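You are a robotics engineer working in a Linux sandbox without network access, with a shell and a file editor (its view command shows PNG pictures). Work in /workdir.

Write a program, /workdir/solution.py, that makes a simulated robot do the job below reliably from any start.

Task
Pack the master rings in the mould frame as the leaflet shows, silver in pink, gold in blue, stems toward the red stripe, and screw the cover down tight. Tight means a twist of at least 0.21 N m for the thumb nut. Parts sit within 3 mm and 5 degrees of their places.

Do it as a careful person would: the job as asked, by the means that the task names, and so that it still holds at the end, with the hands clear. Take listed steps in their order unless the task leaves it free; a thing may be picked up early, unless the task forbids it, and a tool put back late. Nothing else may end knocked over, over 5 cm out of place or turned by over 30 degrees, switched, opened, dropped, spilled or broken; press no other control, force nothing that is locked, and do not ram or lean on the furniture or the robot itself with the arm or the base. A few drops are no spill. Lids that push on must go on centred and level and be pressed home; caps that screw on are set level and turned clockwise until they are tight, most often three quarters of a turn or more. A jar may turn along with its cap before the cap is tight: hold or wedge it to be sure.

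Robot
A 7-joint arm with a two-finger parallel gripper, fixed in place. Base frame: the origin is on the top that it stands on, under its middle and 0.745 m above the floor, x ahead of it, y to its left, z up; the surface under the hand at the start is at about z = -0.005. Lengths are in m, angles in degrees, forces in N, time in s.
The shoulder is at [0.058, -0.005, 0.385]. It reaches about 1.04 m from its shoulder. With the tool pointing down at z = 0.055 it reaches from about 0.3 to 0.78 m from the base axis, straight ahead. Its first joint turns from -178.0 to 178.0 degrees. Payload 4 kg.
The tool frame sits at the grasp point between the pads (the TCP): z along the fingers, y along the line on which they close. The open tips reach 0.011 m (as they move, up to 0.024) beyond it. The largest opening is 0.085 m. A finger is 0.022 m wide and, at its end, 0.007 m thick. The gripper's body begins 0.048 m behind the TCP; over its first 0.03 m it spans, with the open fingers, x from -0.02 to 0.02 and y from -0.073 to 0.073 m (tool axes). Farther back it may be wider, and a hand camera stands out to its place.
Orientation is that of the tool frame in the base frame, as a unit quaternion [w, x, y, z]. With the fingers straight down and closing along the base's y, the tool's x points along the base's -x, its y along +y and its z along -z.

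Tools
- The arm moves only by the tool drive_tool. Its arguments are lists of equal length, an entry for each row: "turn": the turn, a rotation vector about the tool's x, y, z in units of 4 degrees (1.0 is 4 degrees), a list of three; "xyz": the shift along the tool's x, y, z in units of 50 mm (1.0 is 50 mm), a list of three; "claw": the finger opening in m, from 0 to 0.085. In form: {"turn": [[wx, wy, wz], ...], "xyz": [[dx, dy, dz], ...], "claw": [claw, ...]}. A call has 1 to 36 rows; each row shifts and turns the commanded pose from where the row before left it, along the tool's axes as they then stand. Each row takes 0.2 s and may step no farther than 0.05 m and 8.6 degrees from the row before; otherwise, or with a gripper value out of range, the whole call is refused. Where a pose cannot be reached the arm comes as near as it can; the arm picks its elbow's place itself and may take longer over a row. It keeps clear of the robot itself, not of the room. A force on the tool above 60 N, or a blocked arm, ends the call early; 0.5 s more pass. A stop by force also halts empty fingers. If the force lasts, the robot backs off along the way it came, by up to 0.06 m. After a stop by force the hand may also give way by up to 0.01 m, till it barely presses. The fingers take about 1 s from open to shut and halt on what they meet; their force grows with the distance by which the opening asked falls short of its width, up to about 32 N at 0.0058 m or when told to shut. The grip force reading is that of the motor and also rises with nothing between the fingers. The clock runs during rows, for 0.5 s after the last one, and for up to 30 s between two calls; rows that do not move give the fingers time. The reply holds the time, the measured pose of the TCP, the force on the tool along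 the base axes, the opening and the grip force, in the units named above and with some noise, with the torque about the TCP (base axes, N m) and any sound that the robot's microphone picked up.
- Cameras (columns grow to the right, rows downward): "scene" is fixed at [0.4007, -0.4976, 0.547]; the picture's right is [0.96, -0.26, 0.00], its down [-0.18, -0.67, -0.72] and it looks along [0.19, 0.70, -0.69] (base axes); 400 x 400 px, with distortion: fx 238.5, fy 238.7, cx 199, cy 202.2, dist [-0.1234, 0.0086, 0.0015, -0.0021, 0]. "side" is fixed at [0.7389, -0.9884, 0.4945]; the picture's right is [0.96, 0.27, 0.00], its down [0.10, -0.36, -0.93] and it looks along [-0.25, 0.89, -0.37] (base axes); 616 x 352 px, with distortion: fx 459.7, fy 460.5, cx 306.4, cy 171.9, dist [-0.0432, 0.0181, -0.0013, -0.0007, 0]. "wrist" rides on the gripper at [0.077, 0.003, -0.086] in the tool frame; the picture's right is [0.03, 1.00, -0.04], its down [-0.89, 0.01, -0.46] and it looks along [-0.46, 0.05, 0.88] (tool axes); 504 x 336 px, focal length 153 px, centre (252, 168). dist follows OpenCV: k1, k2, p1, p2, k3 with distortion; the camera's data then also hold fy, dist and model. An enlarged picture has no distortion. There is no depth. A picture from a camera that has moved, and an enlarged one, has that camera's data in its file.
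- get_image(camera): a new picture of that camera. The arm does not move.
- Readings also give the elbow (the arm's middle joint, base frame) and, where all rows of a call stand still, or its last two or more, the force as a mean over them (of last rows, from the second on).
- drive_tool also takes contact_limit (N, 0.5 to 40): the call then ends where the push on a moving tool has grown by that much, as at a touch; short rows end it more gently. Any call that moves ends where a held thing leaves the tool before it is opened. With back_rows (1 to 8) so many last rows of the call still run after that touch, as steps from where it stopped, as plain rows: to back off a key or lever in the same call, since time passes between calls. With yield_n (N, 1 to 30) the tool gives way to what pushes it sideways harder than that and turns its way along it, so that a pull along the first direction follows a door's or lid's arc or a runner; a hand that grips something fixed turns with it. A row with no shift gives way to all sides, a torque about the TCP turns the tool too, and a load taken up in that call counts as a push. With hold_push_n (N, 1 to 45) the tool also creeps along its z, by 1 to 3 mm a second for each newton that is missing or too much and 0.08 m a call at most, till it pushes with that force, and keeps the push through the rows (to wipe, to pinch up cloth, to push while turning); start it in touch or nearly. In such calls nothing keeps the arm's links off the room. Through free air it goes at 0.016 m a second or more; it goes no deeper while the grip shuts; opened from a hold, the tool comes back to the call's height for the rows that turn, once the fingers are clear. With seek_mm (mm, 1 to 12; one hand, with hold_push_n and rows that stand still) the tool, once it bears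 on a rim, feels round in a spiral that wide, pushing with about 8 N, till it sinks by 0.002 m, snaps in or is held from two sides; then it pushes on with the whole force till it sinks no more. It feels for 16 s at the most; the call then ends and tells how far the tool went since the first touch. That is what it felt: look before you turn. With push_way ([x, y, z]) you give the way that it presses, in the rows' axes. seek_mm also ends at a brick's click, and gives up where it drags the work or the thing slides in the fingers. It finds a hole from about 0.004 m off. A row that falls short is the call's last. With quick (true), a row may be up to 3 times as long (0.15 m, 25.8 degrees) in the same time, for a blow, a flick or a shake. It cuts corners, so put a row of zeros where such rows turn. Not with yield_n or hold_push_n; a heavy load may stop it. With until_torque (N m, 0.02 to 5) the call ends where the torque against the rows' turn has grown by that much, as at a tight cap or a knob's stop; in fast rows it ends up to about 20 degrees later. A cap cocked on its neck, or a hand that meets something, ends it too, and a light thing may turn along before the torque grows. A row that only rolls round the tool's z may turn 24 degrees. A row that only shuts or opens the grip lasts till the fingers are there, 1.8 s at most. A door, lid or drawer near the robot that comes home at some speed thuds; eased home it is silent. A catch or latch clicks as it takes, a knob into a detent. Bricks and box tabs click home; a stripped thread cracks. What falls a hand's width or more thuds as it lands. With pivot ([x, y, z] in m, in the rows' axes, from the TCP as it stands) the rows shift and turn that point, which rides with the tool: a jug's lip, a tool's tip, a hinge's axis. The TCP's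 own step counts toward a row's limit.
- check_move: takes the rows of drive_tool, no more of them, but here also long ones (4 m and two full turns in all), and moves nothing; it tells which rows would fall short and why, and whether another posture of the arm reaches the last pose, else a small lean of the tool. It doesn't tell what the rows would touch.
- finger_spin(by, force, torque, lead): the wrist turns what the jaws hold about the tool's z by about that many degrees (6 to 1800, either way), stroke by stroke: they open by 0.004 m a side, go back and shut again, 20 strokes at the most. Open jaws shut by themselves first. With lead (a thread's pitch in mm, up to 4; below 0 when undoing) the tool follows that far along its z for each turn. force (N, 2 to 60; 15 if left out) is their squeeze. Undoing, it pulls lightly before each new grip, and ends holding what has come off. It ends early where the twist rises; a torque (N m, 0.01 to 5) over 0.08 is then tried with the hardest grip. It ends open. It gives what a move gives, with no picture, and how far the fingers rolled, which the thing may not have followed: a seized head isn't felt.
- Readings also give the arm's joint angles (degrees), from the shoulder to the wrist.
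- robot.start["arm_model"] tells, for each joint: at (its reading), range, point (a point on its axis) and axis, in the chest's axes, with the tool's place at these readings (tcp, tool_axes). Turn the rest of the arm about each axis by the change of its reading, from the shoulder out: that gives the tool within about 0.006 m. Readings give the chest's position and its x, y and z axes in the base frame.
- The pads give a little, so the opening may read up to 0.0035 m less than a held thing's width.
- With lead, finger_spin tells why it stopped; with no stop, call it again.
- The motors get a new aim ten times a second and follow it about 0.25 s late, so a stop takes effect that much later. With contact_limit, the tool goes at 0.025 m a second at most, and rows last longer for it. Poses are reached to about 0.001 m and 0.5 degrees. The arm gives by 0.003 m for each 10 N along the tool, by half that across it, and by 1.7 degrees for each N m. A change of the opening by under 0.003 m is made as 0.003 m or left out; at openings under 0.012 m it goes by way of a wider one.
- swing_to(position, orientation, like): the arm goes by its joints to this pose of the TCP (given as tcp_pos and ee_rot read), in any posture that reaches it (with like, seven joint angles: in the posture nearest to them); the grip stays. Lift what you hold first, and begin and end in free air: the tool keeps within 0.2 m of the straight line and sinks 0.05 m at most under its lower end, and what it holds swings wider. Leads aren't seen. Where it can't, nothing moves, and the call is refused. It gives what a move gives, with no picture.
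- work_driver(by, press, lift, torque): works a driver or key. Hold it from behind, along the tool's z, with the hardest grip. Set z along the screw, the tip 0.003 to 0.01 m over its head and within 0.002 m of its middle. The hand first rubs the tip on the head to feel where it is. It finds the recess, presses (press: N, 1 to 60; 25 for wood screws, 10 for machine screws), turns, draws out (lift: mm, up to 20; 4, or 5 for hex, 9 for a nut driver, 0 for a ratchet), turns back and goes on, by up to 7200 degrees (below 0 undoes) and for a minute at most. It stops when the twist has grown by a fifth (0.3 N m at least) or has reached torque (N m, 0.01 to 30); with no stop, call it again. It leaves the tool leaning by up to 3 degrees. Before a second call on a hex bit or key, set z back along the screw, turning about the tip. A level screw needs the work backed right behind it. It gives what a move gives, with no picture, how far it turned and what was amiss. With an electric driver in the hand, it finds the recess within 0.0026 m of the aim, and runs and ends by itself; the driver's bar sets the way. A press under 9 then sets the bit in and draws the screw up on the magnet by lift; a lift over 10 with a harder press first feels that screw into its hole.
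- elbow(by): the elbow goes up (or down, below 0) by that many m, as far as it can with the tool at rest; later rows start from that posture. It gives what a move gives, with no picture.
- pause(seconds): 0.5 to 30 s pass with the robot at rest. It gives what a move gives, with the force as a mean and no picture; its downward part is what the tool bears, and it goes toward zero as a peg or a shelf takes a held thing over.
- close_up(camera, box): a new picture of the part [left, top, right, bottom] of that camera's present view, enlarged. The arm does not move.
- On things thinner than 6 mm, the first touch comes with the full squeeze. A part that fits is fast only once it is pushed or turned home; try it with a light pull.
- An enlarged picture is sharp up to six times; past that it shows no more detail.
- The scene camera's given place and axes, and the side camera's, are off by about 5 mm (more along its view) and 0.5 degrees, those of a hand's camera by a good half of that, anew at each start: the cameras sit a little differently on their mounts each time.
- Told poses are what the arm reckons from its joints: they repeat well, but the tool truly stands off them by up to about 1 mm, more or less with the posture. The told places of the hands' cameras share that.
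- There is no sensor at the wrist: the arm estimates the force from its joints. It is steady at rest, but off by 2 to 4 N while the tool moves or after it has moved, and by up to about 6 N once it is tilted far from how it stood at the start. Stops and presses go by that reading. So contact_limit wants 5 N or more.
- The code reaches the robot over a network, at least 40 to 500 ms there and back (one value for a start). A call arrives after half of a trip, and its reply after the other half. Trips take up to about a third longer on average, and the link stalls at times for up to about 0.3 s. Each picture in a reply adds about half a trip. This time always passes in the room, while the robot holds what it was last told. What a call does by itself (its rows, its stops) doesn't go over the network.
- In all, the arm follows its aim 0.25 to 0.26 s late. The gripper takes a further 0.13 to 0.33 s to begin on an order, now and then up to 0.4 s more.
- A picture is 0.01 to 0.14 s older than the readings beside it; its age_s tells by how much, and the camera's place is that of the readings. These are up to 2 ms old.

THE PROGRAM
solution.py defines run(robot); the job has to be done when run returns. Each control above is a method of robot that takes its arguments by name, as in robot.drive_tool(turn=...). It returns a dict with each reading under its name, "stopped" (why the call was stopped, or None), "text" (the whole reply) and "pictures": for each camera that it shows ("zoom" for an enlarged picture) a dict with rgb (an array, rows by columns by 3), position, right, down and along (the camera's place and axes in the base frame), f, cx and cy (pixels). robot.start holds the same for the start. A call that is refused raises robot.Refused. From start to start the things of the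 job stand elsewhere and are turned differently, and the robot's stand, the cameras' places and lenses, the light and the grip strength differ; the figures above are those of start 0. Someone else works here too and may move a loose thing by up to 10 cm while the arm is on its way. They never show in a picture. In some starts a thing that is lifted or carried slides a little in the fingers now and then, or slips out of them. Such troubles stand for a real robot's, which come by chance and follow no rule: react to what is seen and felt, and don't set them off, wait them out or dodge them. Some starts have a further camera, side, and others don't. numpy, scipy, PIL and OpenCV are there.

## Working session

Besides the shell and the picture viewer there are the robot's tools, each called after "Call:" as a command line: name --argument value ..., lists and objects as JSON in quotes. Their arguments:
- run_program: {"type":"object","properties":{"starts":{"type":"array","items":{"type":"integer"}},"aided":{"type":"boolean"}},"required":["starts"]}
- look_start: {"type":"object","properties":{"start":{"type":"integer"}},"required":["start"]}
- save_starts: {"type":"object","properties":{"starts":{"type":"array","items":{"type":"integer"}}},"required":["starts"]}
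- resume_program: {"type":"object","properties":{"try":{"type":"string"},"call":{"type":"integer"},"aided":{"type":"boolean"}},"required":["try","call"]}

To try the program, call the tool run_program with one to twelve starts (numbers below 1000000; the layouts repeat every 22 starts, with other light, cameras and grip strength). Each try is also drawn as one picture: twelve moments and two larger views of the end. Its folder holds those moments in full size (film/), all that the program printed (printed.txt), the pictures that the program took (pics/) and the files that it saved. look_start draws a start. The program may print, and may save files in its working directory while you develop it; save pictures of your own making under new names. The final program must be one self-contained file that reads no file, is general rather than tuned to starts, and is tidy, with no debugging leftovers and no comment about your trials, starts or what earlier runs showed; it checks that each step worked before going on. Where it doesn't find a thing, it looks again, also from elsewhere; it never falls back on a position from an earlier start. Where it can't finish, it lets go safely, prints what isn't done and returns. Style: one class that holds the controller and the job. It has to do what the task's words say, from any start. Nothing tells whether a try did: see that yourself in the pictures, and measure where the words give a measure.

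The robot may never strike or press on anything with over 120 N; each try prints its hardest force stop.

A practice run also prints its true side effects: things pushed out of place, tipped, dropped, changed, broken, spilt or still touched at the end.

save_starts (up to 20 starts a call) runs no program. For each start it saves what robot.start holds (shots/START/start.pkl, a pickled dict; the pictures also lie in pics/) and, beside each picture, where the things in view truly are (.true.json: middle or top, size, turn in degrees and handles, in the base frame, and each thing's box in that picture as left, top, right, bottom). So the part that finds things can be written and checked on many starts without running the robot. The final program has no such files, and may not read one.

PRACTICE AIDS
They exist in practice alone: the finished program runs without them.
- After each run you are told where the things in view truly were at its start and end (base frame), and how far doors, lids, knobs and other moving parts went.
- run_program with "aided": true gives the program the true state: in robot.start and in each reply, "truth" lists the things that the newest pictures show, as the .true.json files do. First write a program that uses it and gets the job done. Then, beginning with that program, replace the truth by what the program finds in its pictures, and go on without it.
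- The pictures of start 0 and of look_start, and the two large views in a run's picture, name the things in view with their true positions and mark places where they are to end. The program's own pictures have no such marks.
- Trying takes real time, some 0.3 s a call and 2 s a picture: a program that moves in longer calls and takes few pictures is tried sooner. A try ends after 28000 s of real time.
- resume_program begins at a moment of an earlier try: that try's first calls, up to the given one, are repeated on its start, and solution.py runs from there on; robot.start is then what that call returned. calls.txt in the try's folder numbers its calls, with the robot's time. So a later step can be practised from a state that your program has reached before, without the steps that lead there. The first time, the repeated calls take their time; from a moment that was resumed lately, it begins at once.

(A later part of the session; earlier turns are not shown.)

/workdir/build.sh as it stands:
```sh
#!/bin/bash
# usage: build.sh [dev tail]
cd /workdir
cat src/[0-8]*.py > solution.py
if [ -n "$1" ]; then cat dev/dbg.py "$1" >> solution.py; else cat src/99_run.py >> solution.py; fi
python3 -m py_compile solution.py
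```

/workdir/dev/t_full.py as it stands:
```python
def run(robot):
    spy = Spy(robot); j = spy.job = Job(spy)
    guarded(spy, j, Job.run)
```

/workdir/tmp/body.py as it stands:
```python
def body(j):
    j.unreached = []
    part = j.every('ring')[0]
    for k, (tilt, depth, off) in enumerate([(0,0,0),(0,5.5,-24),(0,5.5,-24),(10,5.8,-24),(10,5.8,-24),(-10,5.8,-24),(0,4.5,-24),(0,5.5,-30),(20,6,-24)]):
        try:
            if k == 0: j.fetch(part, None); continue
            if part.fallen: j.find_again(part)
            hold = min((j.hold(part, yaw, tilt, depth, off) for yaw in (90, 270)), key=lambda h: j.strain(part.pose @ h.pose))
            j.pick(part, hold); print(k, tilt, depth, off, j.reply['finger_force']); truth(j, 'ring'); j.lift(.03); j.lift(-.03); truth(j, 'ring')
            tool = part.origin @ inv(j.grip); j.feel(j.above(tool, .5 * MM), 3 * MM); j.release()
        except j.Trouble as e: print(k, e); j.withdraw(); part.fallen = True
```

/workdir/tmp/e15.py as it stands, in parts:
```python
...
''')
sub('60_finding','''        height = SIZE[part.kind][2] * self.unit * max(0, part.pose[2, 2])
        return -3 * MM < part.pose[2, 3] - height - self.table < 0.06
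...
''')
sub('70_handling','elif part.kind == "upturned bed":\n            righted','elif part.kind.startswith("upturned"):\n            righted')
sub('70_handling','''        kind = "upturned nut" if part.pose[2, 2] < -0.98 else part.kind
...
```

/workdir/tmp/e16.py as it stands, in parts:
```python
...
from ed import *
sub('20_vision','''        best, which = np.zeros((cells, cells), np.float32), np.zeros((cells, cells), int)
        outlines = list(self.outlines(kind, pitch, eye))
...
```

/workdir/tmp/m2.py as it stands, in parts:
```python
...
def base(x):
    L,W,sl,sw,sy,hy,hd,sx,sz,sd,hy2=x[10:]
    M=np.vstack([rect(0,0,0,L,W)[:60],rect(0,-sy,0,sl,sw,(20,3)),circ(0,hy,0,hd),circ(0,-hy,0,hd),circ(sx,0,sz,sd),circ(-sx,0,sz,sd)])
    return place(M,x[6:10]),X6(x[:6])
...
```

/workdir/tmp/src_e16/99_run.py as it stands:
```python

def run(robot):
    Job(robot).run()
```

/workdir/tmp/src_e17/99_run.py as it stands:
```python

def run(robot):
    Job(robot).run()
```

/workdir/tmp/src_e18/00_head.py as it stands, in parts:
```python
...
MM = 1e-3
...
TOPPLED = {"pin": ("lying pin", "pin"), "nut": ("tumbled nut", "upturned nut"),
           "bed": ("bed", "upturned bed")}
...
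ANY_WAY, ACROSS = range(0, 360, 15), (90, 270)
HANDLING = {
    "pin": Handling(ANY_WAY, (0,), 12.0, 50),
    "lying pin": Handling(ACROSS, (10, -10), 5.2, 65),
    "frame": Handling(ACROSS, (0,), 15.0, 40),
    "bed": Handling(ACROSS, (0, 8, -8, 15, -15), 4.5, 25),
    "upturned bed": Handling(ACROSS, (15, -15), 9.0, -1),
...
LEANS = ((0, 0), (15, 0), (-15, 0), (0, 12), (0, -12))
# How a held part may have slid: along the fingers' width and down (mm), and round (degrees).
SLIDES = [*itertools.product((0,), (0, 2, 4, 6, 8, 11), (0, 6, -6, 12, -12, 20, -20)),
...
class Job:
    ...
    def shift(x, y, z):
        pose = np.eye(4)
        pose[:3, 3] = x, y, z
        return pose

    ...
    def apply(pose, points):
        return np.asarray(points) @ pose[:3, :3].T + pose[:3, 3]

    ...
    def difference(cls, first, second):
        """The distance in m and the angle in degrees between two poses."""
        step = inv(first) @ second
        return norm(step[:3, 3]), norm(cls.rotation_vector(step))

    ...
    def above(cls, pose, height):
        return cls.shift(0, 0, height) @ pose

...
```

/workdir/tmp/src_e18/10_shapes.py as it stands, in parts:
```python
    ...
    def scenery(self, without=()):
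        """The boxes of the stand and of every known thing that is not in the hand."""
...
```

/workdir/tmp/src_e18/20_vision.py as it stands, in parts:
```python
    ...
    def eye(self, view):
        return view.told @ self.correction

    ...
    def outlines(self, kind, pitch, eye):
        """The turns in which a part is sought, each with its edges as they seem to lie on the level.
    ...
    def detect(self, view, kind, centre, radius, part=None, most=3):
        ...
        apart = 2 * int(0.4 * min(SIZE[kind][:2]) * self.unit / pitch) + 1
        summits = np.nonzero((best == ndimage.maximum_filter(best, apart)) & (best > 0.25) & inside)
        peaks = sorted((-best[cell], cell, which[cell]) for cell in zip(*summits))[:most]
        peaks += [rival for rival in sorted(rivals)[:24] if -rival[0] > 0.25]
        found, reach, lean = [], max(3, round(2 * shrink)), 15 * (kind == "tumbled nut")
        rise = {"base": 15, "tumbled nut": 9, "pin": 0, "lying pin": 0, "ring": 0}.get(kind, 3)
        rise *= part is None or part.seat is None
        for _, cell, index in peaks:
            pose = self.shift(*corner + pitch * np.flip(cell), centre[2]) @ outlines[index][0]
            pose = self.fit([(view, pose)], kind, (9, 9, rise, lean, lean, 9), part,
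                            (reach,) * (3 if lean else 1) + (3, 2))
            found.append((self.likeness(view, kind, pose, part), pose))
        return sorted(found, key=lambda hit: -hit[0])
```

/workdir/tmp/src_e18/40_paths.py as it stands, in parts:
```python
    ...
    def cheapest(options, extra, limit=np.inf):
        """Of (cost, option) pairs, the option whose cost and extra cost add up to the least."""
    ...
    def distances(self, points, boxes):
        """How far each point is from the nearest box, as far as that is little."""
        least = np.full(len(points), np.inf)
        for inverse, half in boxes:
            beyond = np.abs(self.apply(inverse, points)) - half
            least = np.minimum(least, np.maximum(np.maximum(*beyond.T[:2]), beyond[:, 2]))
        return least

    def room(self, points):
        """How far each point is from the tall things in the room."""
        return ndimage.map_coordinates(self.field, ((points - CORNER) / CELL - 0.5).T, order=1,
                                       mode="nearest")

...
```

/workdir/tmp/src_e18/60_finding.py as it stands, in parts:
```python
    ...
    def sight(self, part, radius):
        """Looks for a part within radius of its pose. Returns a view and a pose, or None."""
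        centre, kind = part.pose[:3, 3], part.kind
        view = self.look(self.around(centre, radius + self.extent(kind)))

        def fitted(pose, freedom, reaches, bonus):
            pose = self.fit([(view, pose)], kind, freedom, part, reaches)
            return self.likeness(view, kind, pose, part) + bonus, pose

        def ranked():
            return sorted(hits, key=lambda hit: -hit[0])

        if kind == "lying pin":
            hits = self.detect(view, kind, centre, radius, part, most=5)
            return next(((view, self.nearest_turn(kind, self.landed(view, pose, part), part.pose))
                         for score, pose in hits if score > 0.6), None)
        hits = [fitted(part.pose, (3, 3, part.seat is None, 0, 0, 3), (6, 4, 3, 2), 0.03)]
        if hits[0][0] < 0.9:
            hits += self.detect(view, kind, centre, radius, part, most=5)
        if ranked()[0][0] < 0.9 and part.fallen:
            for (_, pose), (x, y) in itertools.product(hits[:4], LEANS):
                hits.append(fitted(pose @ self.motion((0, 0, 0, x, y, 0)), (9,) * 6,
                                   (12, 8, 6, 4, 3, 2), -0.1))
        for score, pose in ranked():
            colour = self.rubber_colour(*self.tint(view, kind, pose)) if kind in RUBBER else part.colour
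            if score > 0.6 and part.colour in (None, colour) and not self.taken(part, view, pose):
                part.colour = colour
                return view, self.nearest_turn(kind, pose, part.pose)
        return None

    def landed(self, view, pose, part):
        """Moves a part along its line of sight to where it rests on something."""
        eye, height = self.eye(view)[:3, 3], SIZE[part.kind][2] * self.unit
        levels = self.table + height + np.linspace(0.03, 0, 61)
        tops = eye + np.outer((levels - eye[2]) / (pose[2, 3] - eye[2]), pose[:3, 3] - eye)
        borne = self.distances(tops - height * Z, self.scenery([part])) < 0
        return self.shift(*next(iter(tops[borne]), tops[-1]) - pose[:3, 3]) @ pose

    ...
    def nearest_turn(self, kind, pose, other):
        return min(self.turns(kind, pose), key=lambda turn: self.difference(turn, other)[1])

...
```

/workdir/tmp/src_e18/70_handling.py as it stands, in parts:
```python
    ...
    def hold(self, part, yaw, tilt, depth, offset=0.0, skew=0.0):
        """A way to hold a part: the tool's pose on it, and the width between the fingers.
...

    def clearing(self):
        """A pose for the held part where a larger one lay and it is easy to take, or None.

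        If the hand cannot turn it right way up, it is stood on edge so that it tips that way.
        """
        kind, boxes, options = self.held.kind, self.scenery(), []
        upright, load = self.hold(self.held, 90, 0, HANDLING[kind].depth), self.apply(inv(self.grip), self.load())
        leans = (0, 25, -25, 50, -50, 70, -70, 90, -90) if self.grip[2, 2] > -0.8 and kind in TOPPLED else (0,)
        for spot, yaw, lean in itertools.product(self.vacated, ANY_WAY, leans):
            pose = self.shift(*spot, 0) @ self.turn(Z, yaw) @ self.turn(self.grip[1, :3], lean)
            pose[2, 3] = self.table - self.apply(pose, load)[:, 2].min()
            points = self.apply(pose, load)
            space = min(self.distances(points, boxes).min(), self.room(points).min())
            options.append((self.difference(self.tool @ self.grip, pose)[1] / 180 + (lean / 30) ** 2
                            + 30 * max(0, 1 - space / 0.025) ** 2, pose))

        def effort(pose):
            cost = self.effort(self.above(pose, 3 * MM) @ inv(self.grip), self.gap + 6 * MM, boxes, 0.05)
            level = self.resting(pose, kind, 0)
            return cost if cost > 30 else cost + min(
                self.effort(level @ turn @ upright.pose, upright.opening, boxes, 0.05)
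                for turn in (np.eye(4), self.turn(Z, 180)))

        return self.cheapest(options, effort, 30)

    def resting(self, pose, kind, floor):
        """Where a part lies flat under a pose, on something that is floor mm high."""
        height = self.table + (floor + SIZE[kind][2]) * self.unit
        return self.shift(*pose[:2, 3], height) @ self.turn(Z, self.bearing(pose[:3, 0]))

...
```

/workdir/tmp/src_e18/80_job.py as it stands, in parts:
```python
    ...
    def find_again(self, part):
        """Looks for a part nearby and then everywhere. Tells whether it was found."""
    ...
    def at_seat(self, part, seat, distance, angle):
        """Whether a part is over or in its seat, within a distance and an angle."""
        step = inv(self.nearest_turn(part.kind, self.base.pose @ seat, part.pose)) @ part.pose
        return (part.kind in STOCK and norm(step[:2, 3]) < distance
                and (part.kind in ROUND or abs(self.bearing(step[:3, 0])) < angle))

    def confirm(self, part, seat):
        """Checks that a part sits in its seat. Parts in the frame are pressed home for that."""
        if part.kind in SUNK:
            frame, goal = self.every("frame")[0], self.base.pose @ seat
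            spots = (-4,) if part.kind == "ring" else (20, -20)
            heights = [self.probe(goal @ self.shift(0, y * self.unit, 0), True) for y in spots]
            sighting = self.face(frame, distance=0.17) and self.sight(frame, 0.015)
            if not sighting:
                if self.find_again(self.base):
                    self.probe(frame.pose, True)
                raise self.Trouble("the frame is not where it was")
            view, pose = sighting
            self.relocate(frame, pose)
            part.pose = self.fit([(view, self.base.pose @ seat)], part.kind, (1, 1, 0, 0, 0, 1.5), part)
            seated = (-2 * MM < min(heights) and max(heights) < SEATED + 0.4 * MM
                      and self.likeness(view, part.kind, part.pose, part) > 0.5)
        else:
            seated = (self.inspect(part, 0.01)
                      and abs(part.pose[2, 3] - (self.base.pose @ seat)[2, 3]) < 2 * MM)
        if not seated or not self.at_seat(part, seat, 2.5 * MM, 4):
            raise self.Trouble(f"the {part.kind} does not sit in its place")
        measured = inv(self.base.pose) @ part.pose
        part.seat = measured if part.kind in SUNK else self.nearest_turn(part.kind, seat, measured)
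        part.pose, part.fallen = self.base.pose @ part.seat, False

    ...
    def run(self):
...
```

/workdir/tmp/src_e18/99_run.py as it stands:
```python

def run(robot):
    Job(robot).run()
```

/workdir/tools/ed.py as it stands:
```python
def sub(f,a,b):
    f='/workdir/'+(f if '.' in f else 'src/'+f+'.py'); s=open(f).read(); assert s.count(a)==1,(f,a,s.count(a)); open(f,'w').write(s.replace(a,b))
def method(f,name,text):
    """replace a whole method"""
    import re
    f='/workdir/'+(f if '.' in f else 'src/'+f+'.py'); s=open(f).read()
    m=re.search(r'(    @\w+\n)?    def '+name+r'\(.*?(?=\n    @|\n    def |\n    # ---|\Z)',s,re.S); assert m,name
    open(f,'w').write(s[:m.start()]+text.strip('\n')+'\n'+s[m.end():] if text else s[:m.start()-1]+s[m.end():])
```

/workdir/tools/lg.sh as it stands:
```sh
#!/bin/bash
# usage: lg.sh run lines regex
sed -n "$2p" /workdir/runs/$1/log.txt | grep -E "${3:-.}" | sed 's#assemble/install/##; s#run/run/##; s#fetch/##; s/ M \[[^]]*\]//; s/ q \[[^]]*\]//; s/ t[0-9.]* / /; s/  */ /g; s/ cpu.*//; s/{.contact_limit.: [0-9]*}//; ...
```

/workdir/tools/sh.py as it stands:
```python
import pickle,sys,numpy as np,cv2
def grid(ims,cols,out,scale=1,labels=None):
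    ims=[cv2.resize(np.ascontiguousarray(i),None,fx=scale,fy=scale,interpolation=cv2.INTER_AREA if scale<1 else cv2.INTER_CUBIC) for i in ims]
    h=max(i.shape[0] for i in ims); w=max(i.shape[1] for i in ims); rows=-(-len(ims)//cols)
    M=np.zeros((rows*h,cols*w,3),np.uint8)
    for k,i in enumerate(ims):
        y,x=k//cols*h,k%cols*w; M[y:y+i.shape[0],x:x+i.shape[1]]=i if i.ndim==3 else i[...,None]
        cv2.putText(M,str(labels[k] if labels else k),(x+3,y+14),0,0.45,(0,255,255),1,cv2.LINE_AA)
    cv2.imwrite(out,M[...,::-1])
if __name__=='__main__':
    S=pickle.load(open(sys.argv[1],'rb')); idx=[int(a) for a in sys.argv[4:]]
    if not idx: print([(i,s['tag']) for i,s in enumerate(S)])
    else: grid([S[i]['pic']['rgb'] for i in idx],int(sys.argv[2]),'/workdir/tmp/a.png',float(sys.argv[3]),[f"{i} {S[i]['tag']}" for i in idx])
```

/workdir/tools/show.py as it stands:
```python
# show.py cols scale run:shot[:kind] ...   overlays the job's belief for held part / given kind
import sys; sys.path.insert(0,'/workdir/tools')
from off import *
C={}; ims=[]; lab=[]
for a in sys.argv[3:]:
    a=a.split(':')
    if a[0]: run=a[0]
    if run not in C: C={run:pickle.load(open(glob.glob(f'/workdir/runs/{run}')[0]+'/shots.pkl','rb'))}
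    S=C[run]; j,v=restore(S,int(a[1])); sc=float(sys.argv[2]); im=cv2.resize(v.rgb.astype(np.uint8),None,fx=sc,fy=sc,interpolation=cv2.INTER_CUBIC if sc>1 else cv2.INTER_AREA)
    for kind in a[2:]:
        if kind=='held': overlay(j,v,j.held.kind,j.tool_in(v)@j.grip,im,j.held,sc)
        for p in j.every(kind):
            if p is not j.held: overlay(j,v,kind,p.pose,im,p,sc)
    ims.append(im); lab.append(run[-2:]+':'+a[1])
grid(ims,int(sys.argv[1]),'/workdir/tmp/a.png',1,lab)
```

```bash
cd /workdir; export OMP_NUM_THREADS=1; cat tools/off.py tools/plan.py; python tools/show.py 3 1 060_start99:134 :138 :140 :124 :126 :132
```

```text
import sys,glob,pickle,time; sys.path.insert(0,'/workdir/tools')
import numpy as np, cv2
from sh import grid
np.set_printoptions(suppress=True,precision=3,linewidth=180)
ns={}; exec(compile(''.join(open(f).read() for f in sorted(glob.glob('/workdir/src/[0-8]*.py'))),'sol','exec'),ns); globals().update({k:v for k,v in ns.items() if not k.startswith('__')})
def blank(S):
    return Job(SimpleNamespace(start=S[0]['start']))
def restore(S,k):
    j=blank(S); vars(j).update(pickle.loads(S[k]['state'])); j.tool=S[k]['T']; j.joints=S[k]['q']; return j,dev(j,S[k])
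def mapim(H,T,sc=2):
    im=cv2.applyColorMap(((H+.04)*700).clip(0,255).astype(np.uint8),cv2.COLORMAP_JET)[...,::-1].copy(); im[H<-.5]=255
    im=cv2.resize(im[::-1,::-1],None,fx=sc,fy=sc,interpolation=cv2.INTER_NEAREST)
    Q=lambda x,y:(int((1.2-y)*100*sc*16),int((1.3-x)*100*sc*16))
    for t in T:
        a=np.radians(t['yaw']); R=np.array([[np.cos(a),-np.sin(a)],[np.sin(a),np.cos(a)]])
        cv2.polylines(im,[np.array([Q(*(np.array(t['centre'][:2])+R@(np.array(t['size'][:2])/2*s))) for s in ((1,1),(1,-1),(-1,-1),(-1,1))])],True,(0,0,0),1,cv2.LINE_AA,4)
    return im
def dev(j,s):
    j.gap=s['gap']; return j.develop(s['pic'])
def overlay(j,v,kind,pose,im=None,part=None,sc=1):
    if im is None: im=cv2.resize(v.rgb.astype(np.uint8),None,fx=sc,fy=sc,interpolation=cv2.INTER_CUBIC)
    m=j.match_edges(v,kind,pose,j.blockers(v,part),3)
    for u,s,d in zip(j.project(v,j.apply(pose,m.model*j.unit)),m.seen,m.miss):
        if abs(u).max()<2000: cv2.circle(im,tuple((((u+.5)*sc-.5)*16).astype(int)),9,((0,255,0) if d<1.3 else (255,0,0)) if s else (0,0,255),-1,cv2.LINE_AA,4)
    return im
NAME={'base':'mould clamp base','frame':'double mould frame','cover':'cover plate','bed':'rubber bed','pad':'rubber pad','ring':'master ring','pin':'guide pin','nut':'thumb nut','block':'pin block'}
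def truths(S):
    out=[]
    for t in S[0]['start']['truth']+[t for s in S for t in s['truth']]:
        if not any(o['name']==t['name'] and np.allclose(o['centre'],t['centre'],atol=.004) for o in out): out.append(t)
    return out
def txy(t):
    c=np.array(t['centre'][:2])
    if t['name']=='master ring': a=np.radians(t['yaw']); c=c+np.array([-np.sin(a),np.cos(a)])*t['size'][1]*.279
    return c
import sys; sys.path.insert(0,'/workdir/tools')
from off import *
S0=pickle.load(open('/workdir/data/S0.pkl','rb'))[:1]
Job.debug=lambda *a: None
def world(n):
    if n>43:
        import re
        run=sorted(glob.glob(f'/workdir/runs/*_start{n}'))[0]; P=pickle.load(open(run+'/states.pkl','rb')); j=Job(SimpleNamespace(start=P['start']))
        k=int(re.search(r'#(\d+) .*install',open(run+'/log.txt').read())[1]); vars(j).update(pickle.loads(P['states'][k])); j.heights=P['heights']; j.map_room(.03); return j,None
    T=pickle.load(open(f'/workdir/data/truth{n}.pkl','rb')); j=blank(S0)
    b=next(t for t in T if t['name']==NAME['base']); j.unit=b['size'][0]/184; j.table=b['centre'][2]-b['size'][2]/2
    kinds={v:k for k,v in NAME.items()}; H=np.full(CELLS[:2],-1.0); G=j.grid()
    H[np.linalg.norm(G,axis=2)>1.15]=0
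    for t in T:
        k=kinds.get(t['name']); top=t['centre'][2]+t['size'][2]/2
        if k:
            top-={'base':STUD_HEIGHT,'cover':KNOB_HEIGHT}.get(k,0)*j.unit
            j.parts.append(j.new_part(k,j.shift(*txy(t),top)@j.turn(Z,t['yaw'])))
        else:
            h=np.array(t['size'])/2; B=j.box(j.shift(*t['centre'])@j.turn(Z,t['yaw']),-h,h); m=j.footprint([B])<=0.002; H[m]=top
            if t['name']=='leaflet': H[m]=np.minimum(top,(j.apply(B[0],np.c_[G[m],H[m]])[:,1]+h[1])*2.2)
    j.base=j.every('base')[0]; j.base.seat=np.eye(4); j.heights=H
    for part in j.every("ring") + j.every("pad"):
        x, y, height = np.divide(SIZE[part.kind], (2, 2, 1)) * j.unit
        j.rests.append(j.box(part.pose, (-x, -y, j.table - part.pose[2, 3]), (x, y, -height)))
    j.map_room(0.03); return j,T
SEATS=[('pin',(0,PIN_Y,31.2)),('pin',(0,-PIN_Y,31.2)),('frame',(0,0,18.4)),('bed',(-WINDOW_X,0,11.5)),('bed',(WINDOW_X,0,11.5)),('ring',(-WINDOW_X,RECESS_Y,11.5)),('ring',(WINDOW_X,RECESS_Y,11.5)),('pad',(-WINDOW_X,0,18.1)),('pad',(WINDOW_X,0,18.1)),('cover',(0,0,23)),('nut',(STUD_X,0,46.5)),('nut',(-STUD_X,0,46.5))]
def desc(j,h): return f"t{np.degrees(np.arcsin(h.pose[2,0])):.0f}"
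if __name__=='__main__':
  for n in map(int,sys.argv[1:]):
    j,T=world(n); out=[]
    for kind,seat in SEATS:
        ps=[p for p in j.every(kind) if p.seat is None]
        if not ps: out.append(kind+':absent'); continue
        p=ps[0]; seat=j.shift(*np.multiply(seat,j.unit)); goal=j.above(j.base.pose@seat,ENTRY[kind][1]*j.unit)
        r=np.linalg.norm(p.pose[:2,3]-SHOULDER[:2]); rel=j.wrap(2*(j.bearing(p.pose[:3,1])-j.bearing(p.pose[:3,3]-SHOULDER)))/2; t0=time.time()
        try: h,direct=j.choose_hold(p,seat)
        except j.Trouble: out.append(f"{kind}(r{r:.2f},{rel:.0f}):NONE"); h=None
        if time.time()-t0>10: out.append(f'cpu{time.time()-t0:.0f}')
        if h and direct:
            a=j.effort(p.pose@h.pose,h.opening,j.scenery(),.04); b=j.best_turn(kind,seat,h.grip,h.width,j.scenery([p]))[1]
            if a>4 or b>6 or abs(h.pose[2,0])>.3: out.append(f"{kind}(r{r:.2f},{rel:.0f}):{desc(j,h)} {a:.0f}/{b:.0f}")
        elif h:
            out.append(f"{kind}(r{r:.2f},{rel:.0f}):RELAY {desc(j,h)} {j.effort(p.pose@h.pose,h.opening,j.scenery(),.04):.0f}")
            j.held,j.grip,j.tool,j.gap=p,h.grip,p.pose@h.pose,h.width
            c=j.clearing(); j.held=None
            if c is None: out.append('NO SPOT')
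            else: p.pose=c; h,direct=j.choose_hold(p,seat); out.append(f"-> r{np.linalg.norm(p.pose[:2,3]-SHOULDER[:2]):.2f} {desc(j,h)} {'' if direct else 'AGAIN'}")
        for x in {"frame": (-50, -25, 0, 25, 50), "bed": (0,)}.get(p.kind, ()): j.vacated.append(j.apply(p.pose, X * x * j.unit)[:2])
        p.pose,p.seat=j.base.pose@seat,seat
        if kind=='nut':
            try: hs=j.stroke_plan(p); out+=[f"stroke {len(hs)} {desc(j,hs[0])}"]*(len(hs)<25)
            except j.Trouble: out.append('NO STROKE')
    print(n%22,'; '.join(out),flush=True)
```

View /workdir/tmp/a.png

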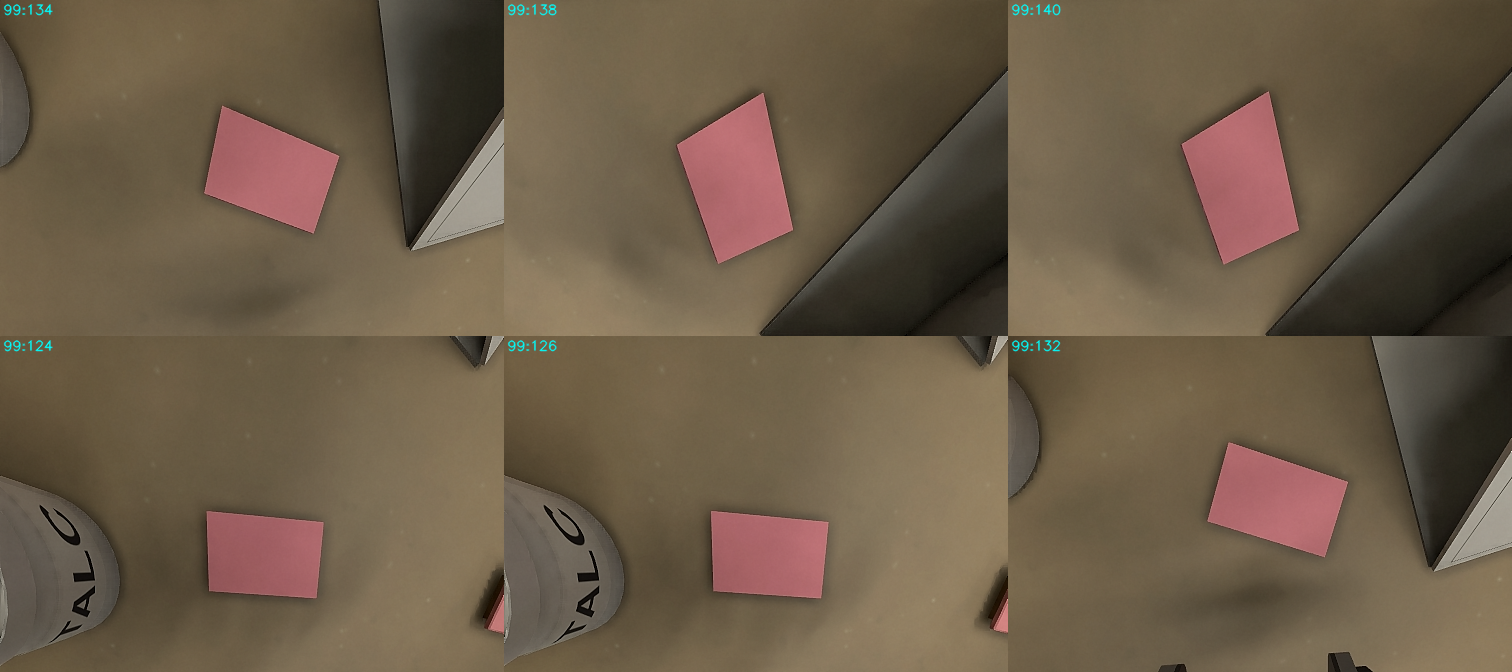

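```bash
cd /workdir; export OMP_NUM_THREADS=1; cat tools/ed.py tools/resume.py; cat > /tmp/e.py <<'EOF'
import sys; sys.path.insert(0,'/workdir/tools')
from ed import *
method('70_handling','clearing','''    def clearing(self):
        """A pose for the held part where a larger one lay and it is easy to take, or None.

        If the hand cannot turn it right way up, it is stood on edge so that it tips that way,
        or else laid upside down where there is room for a flatter hold.
        """
        kind, boxes, options = self.held.kind, self.scenery(), []
        load = self.apply(inv(self.grip), self.load())
        leans = TIPPINGS if self.grip[2, 2] > -0.8 and kind in TOPPLED else (0,)
        for spot, yaw, lean in itertools.product(self.vacated, ANY_WAY, leans):
            pose = self.shift(*spot, 0) @ self.turn(Z, yaw) @ self.turn(self.grip[1, :3], lean)
            pose[2, 3] = self.table - self.apply(pose, load)[:, 2].min()
            points = self.apply(pose, load)
            space = min(self.distances(points, boxes).min(), self.room(points).min())
            options.append((self.difference(self.tool @ self.grip, pose)[1] / 180
                            + min((lean / 30) ** 2, 14) + 30 * max(0, 1 - space / 0.025) ** 2, pose))

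        def effort(pose):
            cost = self.effort(self.above(pose, 3 * MM) @ inv(self.grip), self.gap + 6 * MM, boxes, 0.05)
            again = self.hold(self.held, 90, 55 * (pose[2, 2] < -0.9), HANDLING[kind].depth)
            return cost if cost > 30 else cost + min(
                self.effort(self.resting(pose, kind, 0) @ turn @ again.pose, again.opening, boxes, 0.05)
                for turn in (np.eye(4), self.turn(Z, 180)))

        return self.cheapest(options, effort, 30)
''')
sub('00_head','''# How a held part may have slid''','''# How far from upright a part may be let go, in degrees.
TIPPINGS = (0, 25, -25, 50, -50, 70, -70, 90, -90, 180)
# How a held part may have slid''')
EOF
python /tmp/e.py; grep -n "set_aside" runs/060_start99/log.txt | head -20 | cut -c1-140
```

```text
def sub(f,a,b):
    f='/workdir/'+(f if '.' in f else 'src/'+f+'.py'); s=open(f).read(); assert s.count(a)==1,(f,a,s.count(a)); open(f,'w').write(s.replace(a,b))
def method(f,name,text):
    """replace a whole method"""
    import re
    f='/workdir/'+(f if '.' in f else 'src/'+f+'.py'); s=open(f).read()
    m=re.search(r'(    @\w+\n)?    def '+name+r'\(.*?(?=\n    @|\n    def |\n    # ---|\Z)',s,re.S); assert m,name
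    open(f,'w').write(s[:m.start()]+text.strip('\n')+'\n'+s[m.end():] if text else s[:m.start()-1]+s[m.end():])
# usage: resume.py try call body.py   (body.py defines body(j))
import sys,pickle,zlib,base64,os,subprocess,re,numpy as np
t,n,body=sys.argv[1],int(sys.argv[2]),sys.argv[3]; d='/workdir/runs/'+t
if os.path.exists(d+'/states.pkl'):
    P=pickle.load(open(d+'/states.pkl','rb')); start,H,state=P['start'],P['heights'],P['states'][n]
else:
    S=pickle.load(open(d+'/shots.pkl','rb')); start,H=S[0]['start'],S[0]['heights']
    k=max(int(m[2]) for m in re.finditer(r'#(\d+) shot (\d+)',open(d+'/log.txt').read()) if int(m[1])<=n); state=S[k]['state']
start=dict(start); w=dict(start['pictures']['wrist']); w['rgb']=np.zeros_like(w['rgb']); start['pictures']={'wrist':w}
blob=base64.b64encode(zlib.compress(pickle.dumps(dict(start=start,heights=H,state=state,n=n)))).decode()
open('/workdir/tmp/tail.py','w').write(open(body).read()+f"\nBLOB = '{blob}'\ndef run(robot):\n    guarded(*resumed(robot, BLOB), body)\n")
subprocess.run(['/workdir/build.sh','tmp/tail.py'])
567:#453 t743.9 assemble/install/fetch/set_aside/travel/try_travel 4  [137.9 418.6 135.5] q [  32   58  -16  136 -117   46 -159] F [-0.8, -3
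568:#454 t746.7 assemble/install/fetch/set_aside/travel/try_travel/swing 0  [194.1 432.2 165. ] q [  34   45  -13  127  -96   37 -148] F [-0
569:DBG TROUBLE the bed slipped out of the fingers run/run/assemble/install/fetch/set_aside/travel/try_travel/swing/note
626:#495 t829.0 assemble/install/fetch/set_aside/travel/try_travel 1  [181.  468.3  62.3] q [  74   57  -17   91   38   48 -150] F [0.8, 0.0
627:#496 t830.5 assemble/install/fetch/set_aside/settle 4  [182.6 469.2  38.1] q [  74   60  -16   90   38   46 -150] F [0.4, -0.1, -0.1] M 
628:#497 t831.9 assemble/install/fetch/set_aside/settle 4  [181.7 468.6  37.7] q [  74   60  -15   90   38   46 -150] F [0.0, 1.8, 0.3] M [-
629:#498 t833.4 assemble/install/fetch/set_aside/settle 4  [182.  467.7  38.1] q [  74   60  -16   91   40   46 -151] F [0.3, 1.2, 0.0] M [-
630:#499 t834.8 assemble/install/fetch/set_aside/settle 4  [182.5 469.3  38. ] q [  74   60  -16   90   39   46 -151] F [0.0, 0.3, -1.7] M [
631:#500 t836.3 assemble/install/fetch/set_aside/settle 4  [181.2 468.7  38.1] q [  74   60  -16   91   39   46 -151] F [0.4, 0.1, -0.8] M [
632:#501 t837.8 assemble/install/fetch/set_aside/settle 4  [182.3 468.7  38. ] q [  74   60  -16   90   39   46 -150] F [0.3, 0.4, 0.2] M [-
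633:#502 t839.2 assemble/install/fetch/set_aside/settle 4  [181.6 468.6  38. ] q [  74   60  -16   90   39   46 -150] F [-0.8, 0.1, -0.4] M 
634:#503 t841.0 assemble/install/fetch/set_aside/feel 5 {'contact_limit': 7} [182.5 469.2  23.5] q [  74   61  -15   90   39   44 -150] F [1
635:#504 t842.4 assemble/install/fetch/set_aside/release/set_claw 2  [182.5 469.1  23.5] q [  74   61  -15   90   39   44 -150] F [1.2, 0.7,
636:#505 t844.1 assemble/install/fetch/set_aside/release/lift 5  [182.1 468.6  58.4] q [  73   58  -17   91   38   48 -149] F [0.8, 0.7, 0.3
679:#537 t908.1 assemble/install/fetch/set_aside/travel/try_travel 1  [182.2 469.3  62.6] q [  74   57  -17   90   38   48 -148] F [0.2, 0.2
680:#538 t909.6 assemble/install/fetch/set_aside/settle 4  [184.  468.5  37.4] q [  74   60  -15   91   39   45 -150] F [-0.8, 0.1, -0.2] M 
681:#539 t911.1 assemble/install/fetch/set_aside/settle 4  [183.3 468.6  37. ] q [  74   60  -15   90   38   45 -149] F [-0.6, 0.6, 0.3] M [
682:#540 t912.5 assemble/install/fetch/set_aside/settle 4  [183.7 468.6  37.4] q [  74   60  -16   90   40   46 -150] F [-0.1, 0.7, 0.2] M [
683:#541 t914.0 assemble/install/fetch/set_aside/settle 4  [182.9 468.7  37.5] q [  74   60  -16   90   39   46 -150] F [-0.6, 0.6, 0.0] M [
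684:#542 t915.4 assemble/install/fetch/set_aside/settle 4  [182.8 468.4  36.5] q [  74   60  -16   91   40   45 -151] F [0.0, 0.5, 0.8] M [-
```

```bash
cd /workdir; export OMP_NUM_THREADS=1; cat > dev/t_next.py <<'EOF'
def body(j):
    """finish the step under way, and a few more"""
    j.unreached = []
    j.take_stock = lambda: None
    j.steps = j.steps[:STEPS_MORE]
    j.run()
EOF
(echo "STEPS_MORE = 1"; cat dev/t_next.py) > tmp/b.py; python tools/resume.py 060_start99 479 tmp/b.py
```

```text
(no output)
```

Call:
resume_program --try "060_start99" --call 479 --aided true

```text
start 99: the program ran to its end; ended at 794 s after 0 calls; force stops 0; side effects: none; picture: runs/061_start99/film.png
truly, at the start (base frame, m): mould clamp base middle [0.491, 0.157, 0.022], turned -17.0 degrees; double mould frame middle [0.263, 0.15, 0.004], turned -6.0 degrees; cover plate middle [0.523, -0.019, 0.008], turned -25.0 degrees; guide pin middle [0.649, 0.252, 0.018], turned -174.0 degrees; rubber bed middle [0.14, 0.451, 0.001], turned -124.0 degrees; master ring middle [0.429, 0.286, 0.017], turned -5.0 degrees; rubber pad middle [0.202, 0.267, 0.011], turned 19.0 degrees; guide pin middle [0.684, 0.263, 0.018], turned -42.0 degrees; rubber bed middle [0.024, 0.366, 0.001], turned -174.0 degrees; master ring middle [0.488, 0.272, 0.017], turned -12.0 degrees; rubber pad middle [0.735, 0.135, 0.011], turned 12.0 degrees; thumb nut middle [0.481, 0.355, 0.003], turned -177.0 degrees; thumb nut middle [0.712, 0.263, 0.018], turned -162.0 degrees; leaflet middle [0.478, 0.48, 0.125], turned -2.0 degrees; ring rest middle [0.461, 0.293, 0.007], turned -12.0 degrees; wooden block middle [0.202, 0.267, 0.002], turned 19.0 degrees
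truly, at the end (base frame, m): mould clamp base middle [0.491, 0.157, 0.022], turned -17.0 degrees; double mould frame middle [0.492, 0.157, 0.018], turned 163.0 degrees; cover plate middle [0.523, -0.019, 0.008], turned -25.0 degrees; guide pin middle [0.501, 0.191, 0.02], turned -145.0 degrees; rubber bed middle [0.196, 0.458, 0.001], turned 54.0 degrees; master ring middle [0.429, 0.286, 0.017], turned -5.0 degrees; rubber pad middle [0.202, 0.267, 0.011], turned 19.0 degrees; guide pin middle [0.481, 0.123, 0.02], turned -30.0 degrees; rubber bed middle [0.024, 0.366, 0.001], turned -174.0 degrees; master ring middle [0.488, 0.272, 0.017], turned -12.0 degrees; rubber pad middle [0.735, 0.135, 0.011], turned 12.0 degrees; thumb nut middle [0.481, 0.355, 0.003], turned -177.0 degrees; thumb nut middle [0.711, 0.263, 0.018], turned -162.0 degrees; wooden block middle [0.202, 0.267, 0.002], turned 19.0 degrees; ring rest middle [0.461, 0.293, 0.007], turned -12.0 degrees; leaflet middle [0.478, 0.48, 0.125], turned -2.0 degrees
FAILED AttributeError("Can't get local object 'body.<locals>.<lambda>'")
real 0 cpu 1 MB 213
```

```bash
cd /workdir; export OMP_NUM_THREADS=1; sed -i 's/j.take_stock = lambda: None/Job.take_stock = lambda self: None/' dev/t_next.py
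(echo "STEPS_MORE = 1"; cat dev/t_next.py) > tmp/b.py; python tools/resume.py 060_start99 479 tmp/b.py
```

```text
(no output)
```

Call:
resume_program --try "060_start99" --call 479 --aided true

```text
start 99: the program ran to its end; ended at 1049 s after 138 calls; force stops 0; side effects: none; picture: runs/062_start99/film.png
truly, at the start (base frame, m): mould clamp base middle [0.491, 0.157, 0.022], turned -17.0 degrees; double mould frame middle [0.263, 0.15, 0.004], turned -6.0 degrees; cover plate middle [0.523, -0.019, 0.008], turned -25.0 degrees; guide pin middle [0.649, 0.252, 0.018], turned -174.0 degrees; rubber bed middle [0.14, 0.451, 0.001], turned -124.0 degrees; master ring middle [0.429, 0.286, 0.017], turned -5.0 degrees; rubber pad middle [0.202, 0.267, 0.011], turned 19.0 degrees; guide pin middle [0.684, 0.263, 0.018], turned -42.0 degrees; rubber bed middle [0.024, 0.366, 0.001], turned -174.0 degrees; master ring middle [0.488, 0.272, 0.017], turned -12.0 degrees; rubber pad middle [0.735, 0.135, 0.011], turned 12.0 degrees; thumb nut middle [0.481, 0.355, 0.003], turned -177.0 degrees; thumb nut middle [0.712, 0.263, 0.018], turned -162.0 degrees; leaflet middle [0.478, 0.48, 0.125], turned -2.0 degrees; ring rest middle [0.461, 0.293, 0.007], turned -12.0 degrees; wooden block middle [0.202, 0.267, 0.002], turned 19.0 degrees
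truly, at the end (base frame, m): mould clamp base middle [0.491, 0.157, 0.022], turned -17.0 degrees; double mould frame middle [0.492, 0.157, 0.018], turned 163.0 degrees; cover plate middle [0.523, -0.019, 0.008], turned -25.0 degrees; guide pin middle [0.502, 0.191, 0.02], turned -140.0 degrees; rubber bed middle [0.463, 0.166, 0.014], turned -17.0 degrees; master ring middle [0.429, 0.286, 0.017], turned -5.0 degrees; rubber pad middle [0.202, 0.267, 0.011], turned 19.0 degrees; guide pin middle [0.481, 0.123, 0.02], turned -28.0 degrees; rubber bed middle [0.024, 0.366, 0.001], turned -174.0 degrees; master ring middle [0.488, 0.272, 0.017], turned -12.0 degrees; rubber pad middle [0.735, 0.135, 0.011], turned 12.0 degrees; thumb nut middle [0.481, 0.355, 0.003], turned -177.0 degrees; thumb nut middle [0.711, 0.263, 0.018], turned -162.0 degrees; ring rest middle [0.461, 0.293, 0.007], turned -12.0 degrees; wooden block middle [0.735, 0.135, 0.002], turned 12.0 degrees; wooden block middle [0.202, 0.267, 0.002], turned 19.0 degrees
The mould is packed, and both nuts are tight.
real 219 cpu 28 MB 213
```

```bash
cd /workdir; tools/lg.sh 062_start99 '1,800' 'TROUBLE|choose_hold|find_again [a-z ]+ (True|False)|confirm bed' | head -30; echo; tools/lg.sh 060_start98 '1085,1260' 'DBG|place/feel' | head -70
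```

```text
DBG choose_hold upturned bed yaw 90 tilt 15 direct False side (90, -15)
DBG find_again upturned bed True [126.6 440.2 6.9] 30.4
DBG choose_hold upturned bed yaw 90 tilt 55 direct False side (90, -15)
DBG find_again bed True [311.4 109.3 7.1] 0.0
DBG choose_hold bed yaw 90 tilt 0 direct True side (90, 15)
DBG TROUBLE the bed slipped out of the fingers place/move/follow/note
DBG find_again base True [491.4 157.1 8.6] -16.6
DBG find_again bed True [463.2 165.2 23.9] -16.4
DBG confirm bed [0.4 0.5 0. ] TRUE [-0.1 1.2 -0.2] yaw -0.3 tilt 0/0

#883 place/feel 14  [ 517.2 -136.8 78.5] F [0.7, 1.2, -1.6] gap 21.1 34.7 row 4 touch
DBG check_grip cover d [ 0. -0. -0.] [ 0. 0.1 -0. ] TRUE [-0.6 -0.3 -0.3] yaw -0.2 tilt 0/0
#896 place/feel 15  [ 517.2 -135.6 78.5] F [0.1, 0.7, -0.9] gap 21.1 34.9 row 4 touch
DBG check_grip cover d [ 0. 0. -0.] [-0. -0.1 0.1] TRUE [-0.6 -0.4 -0.5] yaw 0.1 tilt 0/0
#902 place/feel 14  [ 517.5 -135.6 78.5] F [0.3, 0.6, -0.2] gap 21.1 34.8 row 4 touch
DBG check_grip cover d [ 0. 0. -0.] [0. 0. 0.] TRUE [ 0.3 0. -0.3] yaw 0.2 tilt 0/0
#908 place/feel 14  [ 516.4 -136.3 78.6] F [0.4, 0.3, -1.2] gap 21.1 34.9 row 4 touch
DBG check_grip cover d [ 0. -0. 0.] [ 0. -0.1 0. ] TRUE [-0.3 0.1 0.2] yaw 0.1 tilt 0/0
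#913 place/feel 15  [ 517.7 -137.1 78.7] F [0.1, 0.5, -2.2] gap 21.1 34.5 row 4 touch
DBG check_grip cover d [-0. 0. 0.] [ 0. -0. -0.] TRUE [ 0.2 0.5 -0.1] yaw -0.1 tilt 0/0
#926 place/feel 14  [ 515.4 -134.4 78.5] F [0.2, 0.9, -0.3] gap 21.1 35.0 row 4 touch
DBG check_grip cover d [ 0. -0. -0.] [0. 0. 0.] TRUE [-0.6 0.8 -0.4] yaw 0.1 tilt 0/0
#932 place/feel 15  [ 518.1 -135.6 78.9] F [-0.8, 0.7, -2.1] gap 21.1 34.8 row 4 touch
DBG check_grip cover d [-0. 0. 0.] [ 0. -0.1 0. ] TRUE [-0.5 -0.1 0.1] yaw -0.3 tilt 0/0
#943 place/feel 15  [ 515.3 -136.3 78.4] F [1.0, 1.1, -1.0] gap 21.1 34.5 row 5 touch
DBG check_grip cover d [ 0.1 0. -0. ] [ 0. 0.1 -0. ] TRUE [ 0.1 0.4 -0.5] yaw -0.1 tilt 0/0
#951 place/feel 14  [ 517.6 -134.3 78.3] F [0.1, 1.5, -1.6] gap 21.1 34.3 row 4 touch
DBG check_grip cover d [ 0. 0. -0.] [-0. 0.1 -0. ] TRUE [-0.5 0.5 -0.7] yaw -0.1 tilt 0/0
#957 place/feel 14  [ 516.3 -137. 78.6] F [0.7, 0.7, -1.7] gap 21.1 35.3 row 4 touch
DBG check_grip cover d [-0. -0. 0.] [-0. -0. -0.] TRUE [-1.5 -0.5 -0.6] yaw 0.1 tilt 0/0
#961 place/feel 14  [ 519. -137.8 78.2] F [0.1, 0.6, -0.3] gap 21.1 34.8 row 4 touch
DBG check_grip cover d [ 0. 0. -0.] [-0. -0.2 -0. ] TRUE [ 0.1 -0.5 -0.4] yaw -0.3 tilt 0/0
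#966 place/feel 14  [ 515.4 -133.9 78.4] F [-0.1, 0.1, -2.5] gap 21.1 34.8 row 4 touch
DBG check_grip cover d [ 0. -0. -0.] [0. 0.2 0. ] TRUE [-0. 0.5 -0.2] yaw 0.5 tilt 1/0
#970 place/feel 14  [ 519.6 -138.9 78.4] F [-0.3, 0.5, -0.6] gap 21.1 35.2 row 4 touch
DBG check_grip cover d [-0.1 0. 0. ] [-0. 0. -0.1] TRUE [-0.2 -0.2 -0.4] yaw -0.2 tilt 0/0
#978 place/feel 14  [ 514.2 -132.8 78.5] F [0.1, 0.8, -1.8] gap 21.1 34.6 row 4 touch
DBG TROUBLE the cover does not go in place
DBG sight base None r0.020 [ 517.1 -131.5 6. ] -44.5 [0.8 0.97 nan 0.96]
DBG sight base None r0.020 [ 516.4 -131.3 6. ] -44.6 [0.96 1. nan 0.75]
DBG measure base [ 516.7 -131.4 6. ] -44.6 True TRUE [ 0.6 -0.3 -0.3] yaw -0.4 tilt 0/0
DBG find_again base True [ 516.7 -131.4 6. ] -44.6
DBG check_grip cover d [-0. 0.1 -0.1] [-0. 0.3 0. ] TRUE [ 0.1 -0.7 -0.7] yaw -0.2 tilt 30/30
DBG sight base None r0.015 NONE TRUE [ 0.6 -0.3 -0.3] yaw -0.4 tilt 0/0
DBG sight base None r0.015 [ 516.4 -131.8 6. ] -44.7 [1. 1. nan 0.96]
DBG sight base None r0.020 [ 516.2 -131.6 6. ] -44.6 [0.93 1. nan 0.92]
DBG measure base [ 516.2 -131.7 6. ] -44.6 True TRUE [ 0.7 0.4 -0.3] yaw -0.4 tilt 0/0
DBG close_in base [ 516.2 -131.7 6. ] -44.6 TRUE [ 0.7 0.4 -0.3] yaw -0.4 tilt 0/0
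DBG check_grip cover d [ 0. -0.1 -0. ] [ 0.1 -0.3 -0. ] TRUE [-0.3 0.5 -0. ] yaw 0.4 tilt 0/0
#1019 place/feel 15  [ 516.4 -131.9 57.2] F [0.1, 1.5, -1.3] gap 21.1 34.7 row 15 touch
DBG place cover done
DBG sight cover None r0.010 [ 516. -131.1 28.5] -44.2 [ 1. nan]
```

```bash
cd /workdir; tools/lg.sh 060_start98 '1040,1090' 'DBG|shot' | head -40; tools/lg.sh 060_start98 '1700,1770' 'DBG' | head -40
```

```text
#843 shot 166 place/close_in/sight/look
DBG sight base None r0.015 [ 516.2 -135.5 6. ] -45.1 [0.84 0.12 nan 0.08]
#848 shot 167 place/close_in/sight/look
DBG sight base None r0.015 NONE TRUE [-1.9 3.1 -0.3] yaw 0.1 tilt 0/0
DBG close_in base [ 516.2 -135.5 6. ] -45.1 TRUE [-1.9 3.1 -0.3] yaw 0.1 tilt 0/0
#849 shot 168 place/check_grip/look
DBG check_grip cover d [ 0. 0. -0.] [0.1 0. 0. ] TRUE [-0.2 0. -0.2] yaw 0.3 tilt 0/0
#859 shot 169 place/check_grip/look
DBG check_grip cover d [ 0. 0. -0.] [-0. 0.1 -0. ] TRUE [ 0. -0.1 -0.1] yaw -0.3 tilt 0/0
#872 shot 170 place/check_grip/look
DBG check_grip cover d [-0. -0. 0.] [0. 0. 0.] TRUE [-0.1 0.4 -0.3] yaw -0.1 tilt 0/0
#885 shot 171 place/check_grip/look
DBG stroke 33 test True True left 0.00
DBG sight nut None r0.010 [465.9 -76.8 44.7] -15.0 [0.92 1. ]
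DBG sight nut None r0.020 [466.7 -76.2 44.3] -15.0 [0.96 1. ]
DBG measure nut [466.1 -76.5 42.5] -15.0 True TRUE [ 0.1 -0.5 -0.6] yaw 0.0 tilt 0/0
DBG TROUBLE the nut does not sit in its place confirm
DBG sight base None r0.020 [ 515.3 -129.6 6. ] -47.0 [0.54 0.73 nan 1. ]
DBG sight base None r0.020 [ 514.5 -129.3 6. ] -47.0 [0.91 0.97 nan 1. ]
DBG measure base [ 514.8 -129.5 6. ] -47.0 True TRUE [ 0.5 -0.2 -0.3] yaw 0.0 tilt 0/0
DBG find_again base True [ 514.8 -129.5 6. ] -47.0
DBG sight nut None r0.020 [466.4 -76.1 43.8] -15.0 [0.9 1. ]
DBG sight nut None r0.020 [465.3 -75.7 43.8] -15.0 [0.96 1. ]
DBG measure nut [465.9 -76.4 41.6] -15.0 True TRUE [ 0.2 -0.6 0.3] yaw 0.0 tilt 0/0
DBG find_again nut True [465.9 -76.4 41.6] -15.0
DBG sight nut None r0.015 [466.2 -76.6 43.9] -15.0 [0.94 1. ]
DBG sight nut None r0.015 [465.5 -75.9 42.9] -15.0 [0.98 nan]
DBG measure nut [465.9 -76.4 41.9] -15.0 True TRUE [ 0.3 -0.5 -0. ] yaw 0.0 tilt 0/0
DBG close_in nut [465.7 -76.4 41.9] -15.0 TRUE [ 0.4 -0.5 -0. ] yaw 0.0 tilt 0/0
DBG stroke 33 test False False left 0.00
```

```bash
cd /workdir; export OMP_NUM_THREADS=1; cat > /tmp/e.py <<'EOF'
import sys; sys.path.insert(0,'/workdir/tools')
from ed import *
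sub('20_vision','''centre[2]) @ outlines[index][0]
''','''centre[2]) @ outlines[index][0]
            if part:
                pose = self.nearest_turn(kind, pose, part.pose)
''')
sub('60_finding','''            return next(((view, self.nearest_turn(kind, self.landed(view, pose, part), part.pose))
                         for score, pose in hits if score > 0.6), None)
''','''            return next(((view, self.landed(view, pose, part)) for score, pose in hits if score > 0.6), None)
''')
sub('60_finding','''return view, self.nearest_turn(kind, pose, part.pose)''','''return view, pose''')
sub('80_job','''(self.base.pose @ seat)[2, 3]) < 2 * MM)
''','''(self.base.pose @ seat)[2, 3]) < 2 * MM
                      and (self.at_seat(part, seat, 1.5 * MM, 4) or self.find_again(self.base)))
''')
EOF
python /tmp/e.py; cp -r src tmp/src_e19; ./build.sh dev/t_full.py
```

```text
(no output)
```

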